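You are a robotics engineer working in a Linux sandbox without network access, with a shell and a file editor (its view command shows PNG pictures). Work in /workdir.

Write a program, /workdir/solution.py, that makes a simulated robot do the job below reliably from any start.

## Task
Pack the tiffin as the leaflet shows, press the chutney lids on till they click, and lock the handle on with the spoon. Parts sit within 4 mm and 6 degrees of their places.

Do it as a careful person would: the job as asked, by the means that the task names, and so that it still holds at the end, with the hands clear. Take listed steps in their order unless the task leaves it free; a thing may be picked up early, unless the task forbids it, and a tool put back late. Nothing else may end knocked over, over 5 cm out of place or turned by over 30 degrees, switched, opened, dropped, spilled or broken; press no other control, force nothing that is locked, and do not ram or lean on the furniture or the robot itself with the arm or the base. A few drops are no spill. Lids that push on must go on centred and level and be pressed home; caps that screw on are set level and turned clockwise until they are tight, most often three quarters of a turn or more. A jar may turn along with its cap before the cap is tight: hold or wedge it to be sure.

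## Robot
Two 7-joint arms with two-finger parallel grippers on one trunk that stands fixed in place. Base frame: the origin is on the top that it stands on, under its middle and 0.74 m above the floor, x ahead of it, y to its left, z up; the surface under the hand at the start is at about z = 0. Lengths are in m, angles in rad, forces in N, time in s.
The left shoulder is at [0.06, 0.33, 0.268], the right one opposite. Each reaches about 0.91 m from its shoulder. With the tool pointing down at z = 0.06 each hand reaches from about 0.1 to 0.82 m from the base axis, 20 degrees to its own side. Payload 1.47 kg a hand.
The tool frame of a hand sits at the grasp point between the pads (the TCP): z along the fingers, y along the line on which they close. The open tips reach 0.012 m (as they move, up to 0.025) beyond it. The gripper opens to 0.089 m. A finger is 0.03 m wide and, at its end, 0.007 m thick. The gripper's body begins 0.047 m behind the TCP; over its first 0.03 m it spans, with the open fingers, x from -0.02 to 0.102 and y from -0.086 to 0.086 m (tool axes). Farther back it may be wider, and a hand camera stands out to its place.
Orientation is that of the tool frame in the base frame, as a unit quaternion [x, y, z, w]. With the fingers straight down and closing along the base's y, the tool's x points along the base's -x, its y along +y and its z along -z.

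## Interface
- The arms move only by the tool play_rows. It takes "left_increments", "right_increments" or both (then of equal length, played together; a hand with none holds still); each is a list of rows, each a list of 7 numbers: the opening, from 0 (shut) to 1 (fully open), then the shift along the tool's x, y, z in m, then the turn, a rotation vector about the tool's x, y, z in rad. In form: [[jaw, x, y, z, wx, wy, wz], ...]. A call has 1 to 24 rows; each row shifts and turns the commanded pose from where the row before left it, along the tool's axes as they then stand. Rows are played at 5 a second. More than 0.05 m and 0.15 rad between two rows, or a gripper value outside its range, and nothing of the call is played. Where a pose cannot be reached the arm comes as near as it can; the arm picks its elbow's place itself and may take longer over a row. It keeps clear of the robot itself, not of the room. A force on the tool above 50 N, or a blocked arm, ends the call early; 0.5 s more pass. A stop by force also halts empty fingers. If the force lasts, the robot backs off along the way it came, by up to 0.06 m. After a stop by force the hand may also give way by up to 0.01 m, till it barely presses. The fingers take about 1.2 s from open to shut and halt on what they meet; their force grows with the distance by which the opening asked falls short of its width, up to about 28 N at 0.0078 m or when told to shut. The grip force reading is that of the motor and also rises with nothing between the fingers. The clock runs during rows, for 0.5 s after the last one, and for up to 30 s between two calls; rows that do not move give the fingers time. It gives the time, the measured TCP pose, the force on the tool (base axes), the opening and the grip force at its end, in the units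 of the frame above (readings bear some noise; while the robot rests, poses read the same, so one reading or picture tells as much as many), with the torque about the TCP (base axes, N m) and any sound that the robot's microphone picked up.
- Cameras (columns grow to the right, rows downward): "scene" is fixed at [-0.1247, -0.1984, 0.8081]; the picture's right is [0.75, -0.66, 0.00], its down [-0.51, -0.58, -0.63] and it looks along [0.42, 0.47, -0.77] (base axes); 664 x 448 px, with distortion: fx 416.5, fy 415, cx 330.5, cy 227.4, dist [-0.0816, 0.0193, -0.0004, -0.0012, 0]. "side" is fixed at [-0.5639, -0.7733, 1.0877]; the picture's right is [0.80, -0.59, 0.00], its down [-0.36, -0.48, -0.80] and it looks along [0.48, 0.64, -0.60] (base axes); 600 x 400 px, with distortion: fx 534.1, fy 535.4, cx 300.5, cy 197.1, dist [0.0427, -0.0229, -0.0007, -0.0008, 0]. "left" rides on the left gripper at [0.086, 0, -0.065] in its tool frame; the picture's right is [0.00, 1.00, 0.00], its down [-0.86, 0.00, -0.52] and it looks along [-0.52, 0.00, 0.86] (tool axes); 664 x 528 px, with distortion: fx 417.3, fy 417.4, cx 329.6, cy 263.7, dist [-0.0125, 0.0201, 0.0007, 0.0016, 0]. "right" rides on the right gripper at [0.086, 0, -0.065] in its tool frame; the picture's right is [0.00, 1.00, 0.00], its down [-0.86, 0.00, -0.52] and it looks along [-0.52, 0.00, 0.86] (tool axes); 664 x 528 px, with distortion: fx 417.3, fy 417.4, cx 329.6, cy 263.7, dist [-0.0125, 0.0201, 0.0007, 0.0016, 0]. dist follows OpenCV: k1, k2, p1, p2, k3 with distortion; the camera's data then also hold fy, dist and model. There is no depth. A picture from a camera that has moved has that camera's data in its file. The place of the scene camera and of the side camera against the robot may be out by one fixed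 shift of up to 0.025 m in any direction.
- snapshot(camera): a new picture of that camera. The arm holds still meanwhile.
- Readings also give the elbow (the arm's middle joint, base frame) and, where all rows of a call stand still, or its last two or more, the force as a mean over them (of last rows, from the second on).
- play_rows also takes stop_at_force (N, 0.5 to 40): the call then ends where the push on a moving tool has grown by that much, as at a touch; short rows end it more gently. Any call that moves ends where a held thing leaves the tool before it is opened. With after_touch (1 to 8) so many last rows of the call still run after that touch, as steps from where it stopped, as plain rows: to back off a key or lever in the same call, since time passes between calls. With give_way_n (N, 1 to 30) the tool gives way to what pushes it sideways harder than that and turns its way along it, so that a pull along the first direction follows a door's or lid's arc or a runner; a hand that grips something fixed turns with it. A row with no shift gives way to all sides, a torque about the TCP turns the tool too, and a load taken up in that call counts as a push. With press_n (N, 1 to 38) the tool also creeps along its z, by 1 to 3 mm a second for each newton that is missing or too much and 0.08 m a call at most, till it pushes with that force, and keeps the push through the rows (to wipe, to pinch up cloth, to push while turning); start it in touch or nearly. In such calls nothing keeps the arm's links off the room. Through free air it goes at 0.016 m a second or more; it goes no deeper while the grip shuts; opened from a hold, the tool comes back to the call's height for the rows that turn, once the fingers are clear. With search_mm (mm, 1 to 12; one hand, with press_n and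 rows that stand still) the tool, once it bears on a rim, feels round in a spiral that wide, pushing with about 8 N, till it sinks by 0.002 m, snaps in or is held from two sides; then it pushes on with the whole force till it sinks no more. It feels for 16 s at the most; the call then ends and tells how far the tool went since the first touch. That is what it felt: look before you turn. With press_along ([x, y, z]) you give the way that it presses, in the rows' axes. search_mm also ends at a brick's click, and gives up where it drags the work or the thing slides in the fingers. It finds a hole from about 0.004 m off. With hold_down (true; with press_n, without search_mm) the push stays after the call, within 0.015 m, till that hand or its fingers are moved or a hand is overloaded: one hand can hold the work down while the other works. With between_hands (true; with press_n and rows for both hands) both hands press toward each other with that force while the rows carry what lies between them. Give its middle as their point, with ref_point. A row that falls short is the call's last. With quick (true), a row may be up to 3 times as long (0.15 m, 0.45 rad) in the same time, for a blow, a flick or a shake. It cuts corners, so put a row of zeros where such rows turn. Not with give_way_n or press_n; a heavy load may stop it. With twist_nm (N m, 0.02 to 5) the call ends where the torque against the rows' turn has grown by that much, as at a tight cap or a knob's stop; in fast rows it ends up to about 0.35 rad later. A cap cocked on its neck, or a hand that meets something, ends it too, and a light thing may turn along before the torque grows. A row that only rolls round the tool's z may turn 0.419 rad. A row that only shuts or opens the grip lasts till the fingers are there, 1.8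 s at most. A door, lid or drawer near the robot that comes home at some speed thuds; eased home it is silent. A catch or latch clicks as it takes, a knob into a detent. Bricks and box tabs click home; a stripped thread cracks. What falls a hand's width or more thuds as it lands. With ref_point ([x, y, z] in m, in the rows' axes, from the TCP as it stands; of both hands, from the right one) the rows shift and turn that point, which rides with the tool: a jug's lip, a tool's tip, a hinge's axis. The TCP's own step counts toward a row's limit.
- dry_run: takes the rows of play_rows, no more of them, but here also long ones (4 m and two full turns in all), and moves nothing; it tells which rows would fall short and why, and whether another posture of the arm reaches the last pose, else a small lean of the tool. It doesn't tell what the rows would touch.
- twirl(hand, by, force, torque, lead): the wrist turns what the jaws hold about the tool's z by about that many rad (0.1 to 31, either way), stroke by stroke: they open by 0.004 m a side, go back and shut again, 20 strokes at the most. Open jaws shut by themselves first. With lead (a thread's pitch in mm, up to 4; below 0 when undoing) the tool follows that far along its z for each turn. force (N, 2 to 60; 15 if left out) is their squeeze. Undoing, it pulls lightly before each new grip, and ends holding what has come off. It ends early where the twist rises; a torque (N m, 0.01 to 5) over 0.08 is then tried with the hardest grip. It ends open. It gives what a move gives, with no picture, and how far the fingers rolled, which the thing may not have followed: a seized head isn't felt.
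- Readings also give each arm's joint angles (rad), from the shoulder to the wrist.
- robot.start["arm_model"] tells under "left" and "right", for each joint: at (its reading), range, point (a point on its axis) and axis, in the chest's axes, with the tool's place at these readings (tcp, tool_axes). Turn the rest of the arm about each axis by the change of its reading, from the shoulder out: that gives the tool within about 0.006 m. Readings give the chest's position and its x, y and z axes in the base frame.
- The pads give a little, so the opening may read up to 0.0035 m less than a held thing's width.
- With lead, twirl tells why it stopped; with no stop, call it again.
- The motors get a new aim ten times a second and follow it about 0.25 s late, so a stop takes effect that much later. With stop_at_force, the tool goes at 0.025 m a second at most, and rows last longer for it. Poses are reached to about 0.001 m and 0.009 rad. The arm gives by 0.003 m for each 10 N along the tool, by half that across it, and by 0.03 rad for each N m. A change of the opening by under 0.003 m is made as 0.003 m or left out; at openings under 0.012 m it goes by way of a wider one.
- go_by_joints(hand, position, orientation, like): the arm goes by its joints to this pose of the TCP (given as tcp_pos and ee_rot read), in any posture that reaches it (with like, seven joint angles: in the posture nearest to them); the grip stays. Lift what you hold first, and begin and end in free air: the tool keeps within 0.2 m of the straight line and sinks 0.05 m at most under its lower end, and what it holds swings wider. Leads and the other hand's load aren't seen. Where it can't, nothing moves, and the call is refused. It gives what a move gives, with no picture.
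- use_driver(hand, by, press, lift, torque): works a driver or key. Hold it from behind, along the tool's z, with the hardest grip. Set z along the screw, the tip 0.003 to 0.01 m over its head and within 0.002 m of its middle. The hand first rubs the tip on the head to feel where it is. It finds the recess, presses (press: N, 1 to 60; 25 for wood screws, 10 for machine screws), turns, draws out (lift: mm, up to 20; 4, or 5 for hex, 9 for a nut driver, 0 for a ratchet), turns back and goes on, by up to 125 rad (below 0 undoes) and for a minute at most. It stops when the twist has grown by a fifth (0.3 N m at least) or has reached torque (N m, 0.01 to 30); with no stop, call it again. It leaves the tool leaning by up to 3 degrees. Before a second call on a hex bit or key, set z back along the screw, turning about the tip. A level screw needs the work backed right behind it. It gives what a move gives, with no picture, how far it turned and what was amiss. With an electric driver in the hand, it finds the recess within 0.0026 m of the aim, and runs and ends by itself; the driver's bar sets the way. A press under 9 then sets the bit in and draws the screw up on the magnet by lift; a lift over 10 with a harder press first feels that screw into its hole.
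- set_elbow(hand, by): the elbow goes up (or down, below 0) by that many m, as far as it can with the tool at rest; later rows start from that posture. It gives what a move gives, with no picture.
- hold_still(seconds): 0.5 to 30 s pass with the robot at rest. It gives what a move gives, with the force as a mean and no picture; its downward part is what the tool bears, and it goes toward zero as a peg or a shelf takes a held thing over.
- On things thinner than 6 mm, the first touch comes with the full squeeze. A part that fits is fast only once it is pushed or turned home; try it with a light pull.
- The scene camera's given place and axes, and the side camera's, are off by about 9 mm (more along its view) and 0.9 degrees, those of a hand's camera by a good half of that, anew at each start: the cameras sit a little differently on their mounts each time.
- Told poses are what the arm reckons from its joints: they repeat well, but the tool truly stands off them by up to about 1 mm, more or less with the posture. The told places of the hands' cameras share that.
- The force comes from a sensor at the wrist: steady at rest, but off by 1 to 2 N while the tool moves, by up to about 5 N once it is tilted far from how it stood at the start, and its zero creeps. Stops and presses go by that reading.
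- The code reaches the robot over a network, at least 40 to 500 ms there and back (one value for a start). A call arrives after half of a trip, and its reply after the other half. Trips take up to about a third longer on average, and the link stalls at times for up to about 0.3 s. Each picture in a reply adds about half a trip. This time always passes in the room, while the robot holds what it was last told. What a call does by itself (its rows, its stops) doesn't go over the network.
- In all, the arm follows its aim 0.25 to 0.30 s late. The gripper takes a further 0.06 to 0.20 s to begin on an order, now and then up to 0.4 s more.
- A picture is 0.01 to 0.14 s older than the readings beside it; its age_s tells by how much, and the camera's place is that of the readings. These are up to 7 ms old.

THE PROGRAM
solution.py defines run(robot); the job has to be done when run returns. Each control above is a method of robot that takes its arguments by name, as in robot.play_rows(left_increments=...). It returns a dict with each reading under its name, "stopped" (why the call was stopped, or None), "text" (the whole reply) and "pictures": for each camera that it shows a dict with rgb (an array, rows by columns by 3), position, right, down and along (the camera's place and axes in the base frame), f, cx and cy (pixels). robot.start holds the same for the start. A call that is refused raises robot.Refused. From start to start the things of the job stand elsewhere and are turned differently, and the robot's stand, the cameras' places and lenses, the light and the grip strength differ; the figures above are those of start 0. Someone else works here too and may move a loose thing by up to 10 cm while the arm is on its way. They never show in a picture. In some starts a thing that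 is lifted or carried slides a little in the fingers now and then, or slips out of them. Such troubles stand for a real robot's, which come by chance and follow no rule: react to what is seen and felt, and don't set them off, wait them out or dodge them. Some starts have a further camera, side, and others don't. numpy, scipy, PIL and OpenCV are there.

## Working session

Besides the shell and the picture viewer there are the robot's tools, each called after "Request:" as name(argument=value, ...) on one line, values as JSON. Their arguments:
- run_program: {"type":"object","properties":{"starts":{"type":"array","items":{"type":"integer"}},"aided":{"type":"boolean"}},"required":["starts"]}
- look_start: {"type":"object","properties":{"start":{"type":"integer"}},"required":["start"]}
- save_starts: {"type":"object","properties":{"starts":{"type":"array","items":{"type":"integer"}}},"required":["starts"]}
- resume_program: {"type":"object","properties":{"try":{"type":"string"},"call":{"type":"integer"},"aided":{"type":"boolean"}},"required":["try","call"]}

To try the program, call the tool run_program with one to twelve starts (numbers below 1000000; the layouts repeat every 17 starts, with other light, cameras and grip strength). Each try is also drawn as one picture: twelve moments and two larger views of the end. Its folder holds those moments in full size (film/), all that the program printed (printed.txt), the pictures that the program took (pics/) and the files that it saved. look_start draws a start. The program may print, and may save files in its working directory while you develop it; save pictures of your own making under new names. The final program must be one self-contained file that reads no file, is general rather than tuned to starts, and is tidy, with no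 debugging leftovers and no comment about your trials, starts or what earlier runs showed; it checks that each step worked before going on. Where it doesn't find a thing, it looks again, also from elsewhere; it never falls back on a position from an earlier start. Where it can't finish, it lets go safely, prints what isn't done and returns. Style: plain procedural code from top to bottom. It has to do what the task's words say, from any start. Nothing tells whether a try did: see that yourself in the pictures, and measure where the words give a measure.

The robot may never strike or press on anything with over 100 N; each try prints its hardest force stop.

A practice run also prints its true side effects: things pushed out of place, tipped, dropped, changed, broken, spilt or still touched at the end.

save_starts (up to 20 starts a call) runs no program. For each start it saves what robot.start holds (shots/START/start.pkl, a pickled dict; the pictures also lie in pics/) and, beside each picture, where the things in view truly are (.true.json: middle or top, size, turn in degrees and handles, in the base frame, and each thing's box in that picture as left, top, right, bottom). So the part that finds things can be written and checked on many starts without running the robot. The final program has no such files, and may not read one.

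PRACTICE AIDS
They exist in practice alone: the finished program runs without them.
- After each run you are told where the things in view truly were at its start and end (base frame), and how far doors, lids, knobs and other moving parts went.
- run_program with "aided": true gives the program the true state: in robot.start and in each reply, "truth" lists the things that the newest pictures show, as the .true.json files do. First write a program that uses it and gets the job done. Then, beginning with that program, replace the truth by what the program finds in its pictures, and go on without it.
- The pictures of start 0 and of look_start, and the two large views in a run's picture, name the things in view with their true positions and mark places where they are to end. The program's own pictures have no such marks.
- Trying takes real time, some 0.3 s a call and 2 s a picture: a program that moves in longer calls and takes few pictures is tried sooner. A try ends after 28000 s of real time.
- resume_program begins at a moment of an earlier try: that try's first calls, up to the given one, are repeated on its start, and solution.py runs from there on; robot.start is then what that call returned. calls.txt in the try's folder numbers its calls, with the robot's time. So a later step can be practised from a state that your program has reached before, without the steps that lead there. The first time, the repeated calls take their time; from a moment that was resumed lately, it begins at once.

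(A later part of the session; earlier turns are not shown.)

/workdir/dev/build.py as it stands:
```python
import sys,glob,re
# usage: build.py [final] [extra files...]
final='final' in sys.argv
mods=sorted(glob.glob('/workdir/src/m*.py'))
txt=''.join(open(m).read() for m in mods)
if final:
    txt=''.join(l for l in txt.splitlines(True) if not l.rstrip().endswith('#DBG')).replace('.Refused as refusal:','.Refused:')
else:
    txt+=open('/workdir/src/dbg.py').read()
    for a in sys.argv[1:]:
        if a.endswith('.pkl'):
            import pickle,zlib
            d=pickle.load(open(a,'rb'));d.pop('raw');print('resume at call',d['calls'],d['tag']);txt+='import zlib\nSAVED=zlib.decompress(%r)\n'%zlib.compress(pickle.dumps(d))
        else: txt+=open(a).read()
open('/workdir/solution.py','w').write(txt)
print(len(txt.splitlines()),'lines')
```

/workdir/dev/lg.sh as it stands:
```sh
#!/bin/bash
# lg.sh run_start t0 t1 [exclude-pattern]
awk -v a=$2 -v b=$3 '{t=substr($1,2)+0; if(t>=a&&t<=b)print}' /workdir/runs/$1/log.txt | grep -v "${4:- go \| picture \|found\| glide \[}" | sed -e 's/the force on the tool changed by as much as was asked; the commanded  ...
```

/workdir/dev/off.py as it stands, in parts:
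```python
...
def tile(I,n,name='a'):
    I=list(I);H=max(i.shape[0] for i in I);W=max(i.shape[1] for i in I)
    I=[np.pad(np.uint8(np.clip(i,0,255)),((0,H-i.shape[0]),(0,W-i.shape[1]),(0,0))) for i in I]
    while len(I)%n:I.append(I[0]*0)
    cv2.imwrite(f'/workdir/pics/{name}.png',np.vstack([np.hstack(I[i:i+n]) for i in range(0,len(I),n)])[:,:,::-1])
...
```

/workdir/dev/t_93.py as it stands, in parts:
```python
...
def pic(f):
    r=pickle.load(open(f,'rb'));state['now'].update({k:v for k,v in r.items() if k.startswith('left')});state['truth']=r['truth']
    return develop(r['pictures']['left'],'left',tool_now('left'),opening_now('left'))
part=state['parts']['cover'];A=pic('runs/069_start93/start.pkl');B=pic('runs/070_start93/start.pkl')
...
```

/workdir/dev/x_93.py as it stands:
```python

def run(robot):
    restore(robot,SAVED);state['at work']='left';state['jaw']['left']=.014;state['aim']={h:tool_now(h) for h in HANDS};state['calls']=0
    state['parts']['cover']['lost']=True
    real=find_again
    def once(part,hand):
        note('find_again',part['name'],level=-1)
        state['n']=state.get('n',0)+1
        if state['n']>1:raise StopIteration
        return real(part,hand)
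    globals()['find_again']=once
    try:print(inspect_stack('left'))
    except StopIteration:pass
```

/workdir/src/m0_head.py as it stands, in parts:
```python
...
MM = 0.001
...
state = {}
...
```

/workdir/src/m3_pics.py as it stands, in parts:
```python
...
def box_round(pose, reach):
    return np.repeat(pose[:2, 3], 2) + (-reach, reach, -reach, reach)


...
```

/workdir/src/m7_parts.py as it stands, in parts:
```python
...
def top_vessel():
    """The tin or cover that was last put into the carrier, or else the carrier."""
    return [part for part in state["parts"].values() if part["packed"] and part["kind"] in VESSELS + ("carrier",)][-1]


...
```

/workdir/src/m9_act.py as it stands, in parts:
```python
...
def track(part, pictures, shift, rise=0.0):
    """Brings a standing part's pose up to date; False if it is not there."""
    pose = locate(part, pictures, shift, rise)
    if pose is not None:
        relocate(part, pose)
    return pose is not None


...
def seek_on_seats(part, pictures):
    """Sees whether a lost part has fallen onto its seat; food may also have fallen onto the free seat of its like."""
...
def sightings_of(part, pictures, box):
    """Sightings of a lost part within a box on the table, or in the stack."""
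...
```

Request:
resume_program(try="067_start93", call=1299, aided=true)

```text
start 93: the program ran to its end; ended at 2368 s after 0 calls; force stops 0; side effects: none; picture: runs/074_start93/film.png
truly, at the start (base frame, m): tiffin carrier middle [0.279, 0.103, 0.09], turned 179.0 degrees; two-part tiffin tin middle [0.216, 0.269, 0.025], turned 24.0 degrees; two-part tiffin tin middle [0.318, 0.476, 0.025], turned 31.0 degrees; four-part tiffin tin middle [0.511, 0.455, 0.025], turned 4.0 degrees; shallow tiffin cover middle [0.434, 0.219, 0.009], turned -95.0 degrees; carrying handle middle [0.447, 0.069, 0.025], turned 2.0 degrees; locking spoon middle [0.432, -0.176, 0.019], turned -75.0 degrees; cheela roll middle [0.299, -0.033, 0.015], turned -2.0 degrees; cheela roll middle [0.299, -0.093, 0.015], turned 3.0 degrees; laddu middle [0.268, -0.152, 0.019], turned 90.0 degrees; laddu middle [0.268, -0.214, 0.019], turned 160.0 degrees; laddu middle [0.33, -0.152, 0.019], turned -130.0 degrees; laddu middle [0.33, -0.214, 0.019], turned -60.0 degrees; mint chutney pot middle [0.463, -0.018, 0.014], turned 101.0 degrees; tomato chutney pot middle [0.114, -0.112, 0.014], turned 87.0 degrees; chutney pot lid middle [0.555, -0.243, 0.005], turned -139.0 degrees
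truly, at the end (base frame, m): tiffin carrier middle [0.278, 0.108, 0.09], turned 178.0 degrees; two-part tiffin tin middle [0.279, 0.108, 0.029], turned -2.0 degrees; two-part tiffin tin middle [0.279, 0.108, 0.073], turned -2.0 degrees; four-part tiffin tin middle [0.279, 0.108, 0.117], turned -2.0 degrees; shallow tiffin cover middle [0.438, 0.219, 0.009], turned -95.0 degrees; carrying handle middle [0.447, 0.069, 0.025], turned 2.0 degrees; locking spoon middle [0.432, -0.176, 0.019], turned -75.0 degrees; laddu middle [0.261, 0.131, 0.112], turned 40.0 degrees; laddu middle [0.302, 0.084, 0.112], turned -21.0 degrees; laddu middle [0.305, 0.13, 0.112], turned 42.0 degrees; laddu middle [0.255, 0.083, 0.112], turned -87.0 degrees; chute cover middle [0.304, -0.876, 0.027], turned -90.0 degrees; crank middle [0.429, -0.932, 0.014], turned -90.0 degrees; tiffin leaflet middle [0.643, 0.114, 0.133], turned -90.0 degrees; melamine tray middle [0.299, -0.121, 0.006], turned -90.0 degrees; steel saucer middle [0.469, -0.806, 0.005], turned 90.0 degrees
2367.4 [0.3116, 0.1084, 0.3681] [1.0, -0.013, -0.001, 0.0] 0.014 ['left']
```

```bash
cd /workdir; cp src_bak9/solution.py solution.py
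```

```text
(no output)
```

```bash
cd /workdir; cat > dev/t_93b.py <<'E'
exec(open('/workdir/dev/t_93.py').read().split("if __name__")[0])
P=[pic(f'runs/{r}_start93/start.pkl') for r in ('072','073')];Q=pic('runs/074_start93/start.pkl')
car=state['parts']['carrier'];top=top_vessel();print(top['name'])
part['lost']=True;seek_on_seats(part,P);track(car,P,1.5*MM,.7*MM);track(top,P,1.5*MM,.7*MM)
print([(round(s,2),p[:3,3]) for s,p in sightings_of(top,[Q],box_round(top['pose'],.14))])
tile([cv2.resize(p['raw'][::-1,::-1],None,fx=.66,fy=.66) for p in P+[Q]],3)
E
python3 dev/t_93b.py
```

```text
Traceback (most recent call last):
  File "/workdir/dev/t_93b.py", line 1, in <module>
    exec(open('/workdir/dev/t_93.py').read().split("if __name__")[0])
    ~~~~^^^^^^^^^^^^^^^^^^^^^^^^^^^^^^^^^^^^^^^^^^^^^^^^^^^^^^^^^^^^^
  File "<string>", line 1
    exec(open('/workdir/dev/t_map2.py').read().split("
                                                     ^
SyntaxError: unterminated string literal (detected at line 1)
```

View /workdir/pics/a.png

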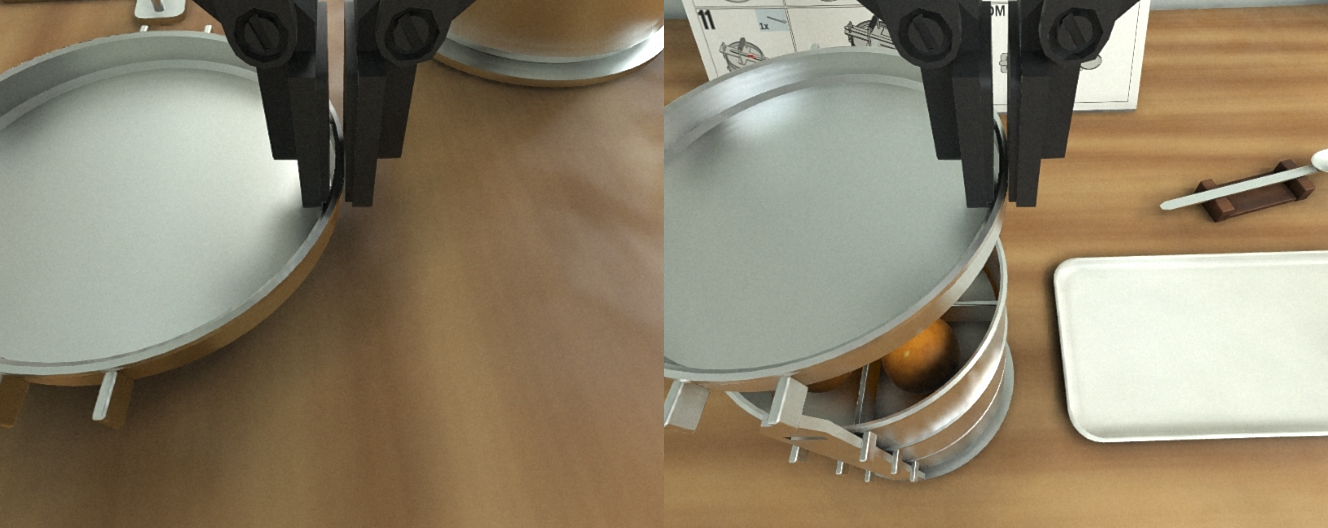

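```bash
cd /workdir; sed -i '1s/.*/exec(open("\/workdir\/dev\/t_93.py").read().rsplit("\\nif __name__",1)[0])/' dev/t_93b.py; python3 dev/t_93b.py
```

```text
upper tin
[0] track cover 0.31 moved [ 1.8 -0.7 -0.   0.   0.  35.6] true [ 157.6  112.3 -136.6] y85.0 t0/0 
[0] track carrier 0.73 moved [-0.2  0.6  0.2  0.  -0.   4. ] true [-0.5 -0.2 -0.4] y-0.2 t0/0 
[0] track upper tin 0.91 moved [ 1.1 -1.  -0.1  0.   0.  -2.3] true [ 0.1 -0.2 -1. ] y-0.2 t0/0 
[(np.float64(0.59), array([0.2788, 0.1079, 0.0929])), (np.float64(0.0), array([ 0.3389, -0.0145,  0.093 ])), (np.float64(0.0), array([0.3026, 0.1071, 0.0928])), (np.float64(0.0), array([0.1679, 0.2759, 0.093 ])), (np.float64(0.0), array([ 0.3383, -0.0473,  0.093 ])), (np.float64(0.0), array([0.3301, 0.049 , 0.0931]))]
```

```bash
cd /workdir; sed -n '1115p;1121p;1281p;1284p;1287p;1299p' runs/067_start93/calls.txt; sed -n 1122,1272p runs/067_start93/calls.txt | awk '{if($4=="snapshot"){printf "%s@%s ",$1,$2}}'; cat > solution.py <<'E'
import pickle
def run(robot):
    pickle.dump(dict(robot.start),open('start.pkl','wb'))
    s=robot.start;print(s['time_s'],s['left_tcp_pos'],s['left_ee_rot'],s['left_grip_width'],list(s.get('pictures',{})))
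E
```

```text
1115 2080.4 s snapshot
1121 2096.1 s snapshot
1281 2329.1 s play_rows
1284 2331.6 s snapshot
1287 2337.1 s snapshot
1299 2354.2 s snapshot
1127@2103.1 1133@2112.1 1139@2121.1 1145@2129.1 1151@2137.0 1157@2145.0 1163@2153.1 1169@2161.2 1176@2170.1 1182@2178.1 1188@2186.1 1194@2193.8 1200@2201.8 1206@2209.7 1212@2217.7 1218@2226.1 1224@2234.2 1230@2242.4 1236@2250.7 1242@2258.8 1248@2266.7 1254@2274.9 1260@2283.1 1266@2291.2 1271@2295.7 
```

Request:
resume_program(try="067_start93", call=1770, aided=true)

```text
start 93: the program ran to its end; ended at 3128 s after 0 calls; force stops 0; side effects: none; picture: runs/075_start93/film.png
truly, at the start (base frame, m): tiffin carrier middle [0.279, 0.103, 0.09], turned 179.0 degrees; two-part tiffin tin middle [0.216, 0.269, 0.025], turned 24.0 degrees; two-part tiffin tin middle [0.318, 0.476, 0.025], turned 31.0 degrees; four-part tiffin tin middle [0.511, 0.455, 0.025], turned 4.0 degrees; shallow tiffin cover middle [0.434, 0.219, 0.009], turned -95.0 degrees; carrying handle middle [0.447, 0.069, 0.025], turned 2.0 degrees; locking spoon middle [0.432, -0.176, 0.019], turned -75.0 degrees; cheela roll middle [0.299, -0.033, 0.015], turned -2.0 degrees; cheela roll middle [0.299, -0.093, 0.015], turned 3.0 degrees; laddu middle [0.268, -0.152, 0.019], turned 90.0 degrees; laddu middle [0.268, -0.214, 0.019], turned 160.0 degrees; laddu middle [0.33, -0.152, 0.019], turned -130.0 degrees; laddu middle [0.33, -0.214, 0.019], turned -60.0 degrees; mint chutney pot middle [0.463, -0.018, 0.014], turned 101.0 degrees; tomato chutney pot middle [0.114, -0.112, 0.014], turned 87.0 degrees; chutney pot lid middle [0.555, -0.243, 0.005], turned -139.0 degrees
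truly, at the end (base frame, m): tiffin carrier middle [0.278, 0.108, 0.09], turned 178.0 degrees; two-part tiffin tin middle [0.279, 0.108, 0.029], turned -2.0 degrees; two-part tiffin tin middle [0.279, 0.108, 0.073], turned -2.0 degrees; four-part tiffin tin middle [0.279, 0.108, 0.117], turned -2.0 degrees; shallow tiffin cover middle [0.438, 0.219, 0.009], turned -95.0 degrees; carrying handle middle [0.447, 0.069, 0.025], turned 2.0 degrees; locking spoon middle [0.432, -0.176, 0.019], turned -75.0 degrees; laddu middle [0.261, 0.131, 0.112], turned 40.0 degrees; laddu middle [0.302, 0.084, 0.112], turned -21.0 degrees; laddu middle [0.305, 0.13, 0.112], turned 42.0 degrees; laddu middle [0.255, 0.083, 0.112], turned -87.0 degrees; chute cover middle [0.304, -0.876, 0.027], turned -90.0 degrees; crank middle [0.429, -0.932, 0.014], turned -90.0 degrees; crank grater base middle [0.304, -0.631, 0.044], turned -90.0 degrees; steel saucer middle [0.469, -0.806, 0.005], turned 90.0 degrees; melamine tray middle [0.299, -0.121, 0.006], turned -90.0 degrees
3127.6 [0.2498, 0.1317, 0.3677] [0.504, 0.864, -0.001, 0.0] 0.014 []
```

```bash
cd /workdir; cp src_bak9/solution.py solution.py; sed -n 1770p runs/067_start93/calls.txt
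```

```text
1770 3113.1 s go_by_joints
```

```bash
cd /workdir; sed -i "s/^    state\['parts'\]\['cover'\]\['lost'\]=True/    state['parts']['cover']['lost']=True;c=state['parts']['carrier'];relocate(c,at(.013,.006)@c['pose']@at(yaw=12*DEG))/" dev/x_93.py; python3 dev/build.py runs/068_start93/p150.pkl dev/x_93.py
```

```text
resume at call 1009 pick cover
2259 lines
```

Request:
resume_program(try="067_start93", call=1281, aided=true)

```text
start 93: the program crashed; ended at 2610 s after 169 calls; force stops 0; side effects: none; picture: runs/076_start93/film.png
truly, at the start (base frame, m): tiffin carrier middle [0.279, 0.103, 0.09], turned 179.0 degrees; two-part tiffin tin middle [0.216, 0.269, 0.025], turned 24.0 degrees; two-part tiffin tin middle [0.318, 0.476, 0.025], turned 31.0 degrees; four-part tiffin tin middle [0.511, 0.455, 0.025], turned 4.0 degrees; shallow tiffin cover middle [0.434, 0.219, 0.009], turned -95.0 degrees; carrying handle middle [0.447, 0.069, 0.025], turned 2.0 degrees; locking spoon middle [0.432, -0.176, 0.019], turned -75.0 degrees; cheela roll middle [0.299, -0.033, 0.015], turned -2.0 degrees; cheela roll middle [0.299, -0.093, 0.015], turned 3.0 degrees; laddu middle [0.268, -0.152, 0.019], turned 90.0 degrees; laddu middle [0.268, -0.214, 0.019], turned 160.0 degrees; laddu middle [0.33, -0.152, 0.019], turned -130.0 degrees; laddu middle [0.33, -0.214, 0.019], turned -60.0 degrees; mint chutney pot middle [0.463, -0.018, 0.014], turned 101.0 degrees; tomato chutney pot middle [0.114, -0.112, 0.014], turned 87.0 degrees; chutney pot lid middle [0.555, -0.243, 0.005], turned -139.0 degrees
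truly, at the end (base frame, m): tiffin carrier middle [0.278, 0.108, 0.09], turned 178.0 degrees; two-part tiffin tin middle [0.279, 0.108, 0.029], turned -2.0 degrees; two-part tiffin tin middle [0.279, 0.108, 0.073], turned -2.0 degrees; four-part tiffin tin middle [0.279, 0.108, 0.117], turned -2.0 degrees; shallow tiffin cover middle [0.438, 0.219, 0.009], turned -95.0 degrees; carrying handle middle [0.447, 0.069, 0.025], turned 2.0 degrees; locking spoon middle [0.432, -0.176, 0.019], turned -75.0 degrees; laddu middle [0.261, 0.131, 0.112], turned 40.0 degrees; laddu middle [0.302, 0.084, 0.112], turned -21.0 degrees; laddu middle [0.305, 0.13, 0.112], turned 42.0 degrees; laddu middle [0.255, 0.083, 0.112], turned -87.0 degrees; melamine tray middle [0.299, -0.121, 0.006], turned -90.0 degrees; chute cover middle [0.304, -0.876, 0.027], turned -90.0 degrees; tiffin leaflet middle [0.643, 0.114, 0.133], turned -90.0 degrees; spoon rest middle [0.432, -0.176, 0.008], turned -75.0 degrees; crank middle [0.429, -0.932, 0.014], turned -90.0 degrees
[2350] find_again upper tin
[2610] find_again cover
Traceback (most recent call last):
  File "solution.py", line 1626, in <genexpr>
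    return all(find_again(part, hand) for part in known_parts() if part["lost"])
               ~~~~~~~~~~^^^^^^^^^^^^
  File "solution.py", line 2255, in once
    if state['n']>1:raise StopIteration
                    ^^^^^^^^^^^^^^^^^^^
StopIteration

The above exception was the direct cause of the following exception:

Traceback (most recent call last):
  File "solution.py", line 2258, in run
    try:print(inspect_stack('left'))
              ~~~~~~~~~~~~~^^^^^^^^
  File "solution.py", line 1626, in inspect_stack
    return all(find_again(part, hand) for part in known_parts() if part["lost"])
RuntimeError: generator raised StopIteration
```

```bash
cd /workdir; cp src_bak9/solution.py solution.py; dev/lg.sh 076_start93 0 9999 " go \| route \|picture" | head -30
```

```text
[2350.5] track cover 0.22 moved [ -5.5 2.3 0. -0. -0. -12.9] true [ 166.9 78.4 -136.6] y75.8 t0/0 inspect
[2350.5] track carrier 0.18 moved [-2.8 2. -0.8 0. 0. 24.4] true [-11.7 -4.8 0.7] y-13.3 t0/0 inspect
[2350.5] ! find_again upper tin
[2367.5] search upper tin 0 0.58 [0.2788 0.1081 0.093 ] 0 [ 0.2 -0.1 -1. ] y-0.3 t0/0
[2455.4] search upper tin 1 0.38 [0.2791 0.108 0.0926] 0 [-0.1 -0. -0.6] y-0.3 t0/0
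[2476.8] search upper tin 2 0.52 [0.2788 0.108 0.0929] 0 [ 0.2 0. -0.9] y-0.3 t0/0
[2578.0] search upper tin 3 0.37 [0.2788 0.1083 0.0928] 0 [ 0.2 -0.3 -0.8] y-0.3 t0/0
[2599.3] ! search upper tin 4 0.52 [0.2788 0.108 0.093 ] 0 [ 0.2 0. -1. ] y-0.3 t0/0
[2610.2] track cover 0.32 moved [ 1.5 -0.2 -0. 0. -0. 24.8] true [ 156.3 113.6 -136.7] y85.4 t0/0 inspect
[2610.2] track carrier 0.68 moved [-0.9 1.3 0.1 0. -0. 7.3] true [-0.6 -0.2 -0.3] y-0.6 t0/0 inspect
[2610.2] track upper tin 0.87 moved [ 1.1 -1. 0.2 0. -0. -8.9] true [ 0. -0.3 -1.3] y-0.2 t0/0 inspect
[2610.2] track first laddu 0.79 moved [ 3.1 1.7 0. -0. 0. -0. ] true [ 0. -0.4 -2.8] y0.0 t35/0 inspect
[2610.2] track second laddu 0.74 moved [ 2.8 2.2 0. -0. 0. -0. ] true [-0.1 0.5 -2.8] y0.0 t35/0 inspect
[2610.2] track third laddu 0.82 moved [ 2.5 2.5 0. -0. 0. 0. ] true [ 0.1 -0.3 -2.8] y0.0 t35/0 inspect
[2610.2] track fourth laddu 0.78 moved [ 1.9 -1. 0. 0. 0. -0. ] true [ 0.1 -0.2 -2.8] y0.0 t35/0 inspect
[2610.2] ! find_again cover
```

```bash
cd /workdir && ls && ls runs | tail -30 && wc -l src/*.py solution.py && diff -r src src_bak9 | head
```

```text
dev
pics
runs
shots
solution.py
src
src_bak1
src_bak2
src_bak3
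src_bak4
src_bak5
src_bak6
src_bak7
src_bak8
src_bak9
start0
t1.py
t10.py
t11.py
t12.py
t2.py
t3.py
t4.py
t5.py
t6.py
t7.py
t8.py
t9.py
063_start79
063_start80
064_start81
064_start82
064_start83
064_start84
064_start85
064_start86
064_start87
064_start88
065_start61
065_start87
066_start61
066_start87
067_start89
067_start90
067_start91
067_start92
067_start93
067_start94
068_start92
068_start93
069_start93
070_start93
071_start93
072_start93
073_start93
074_start93
075_start93
076_start93
    73 src/dbg.py
   114 src/m0_head.py
   225 src/m1_arm.py
   110 src/m2_move.py
   188 src/m3_pics.py
    86 src/m4_shapes.py
   277 src/m5_fit.py
    71 src/m6_look.py
   133 src/m7_parts.py
   328 src/m8_plan.py
   639 src/m9_act.py
  2139 solution.py
  4383 total
Only in src_bak9: solution.py
```

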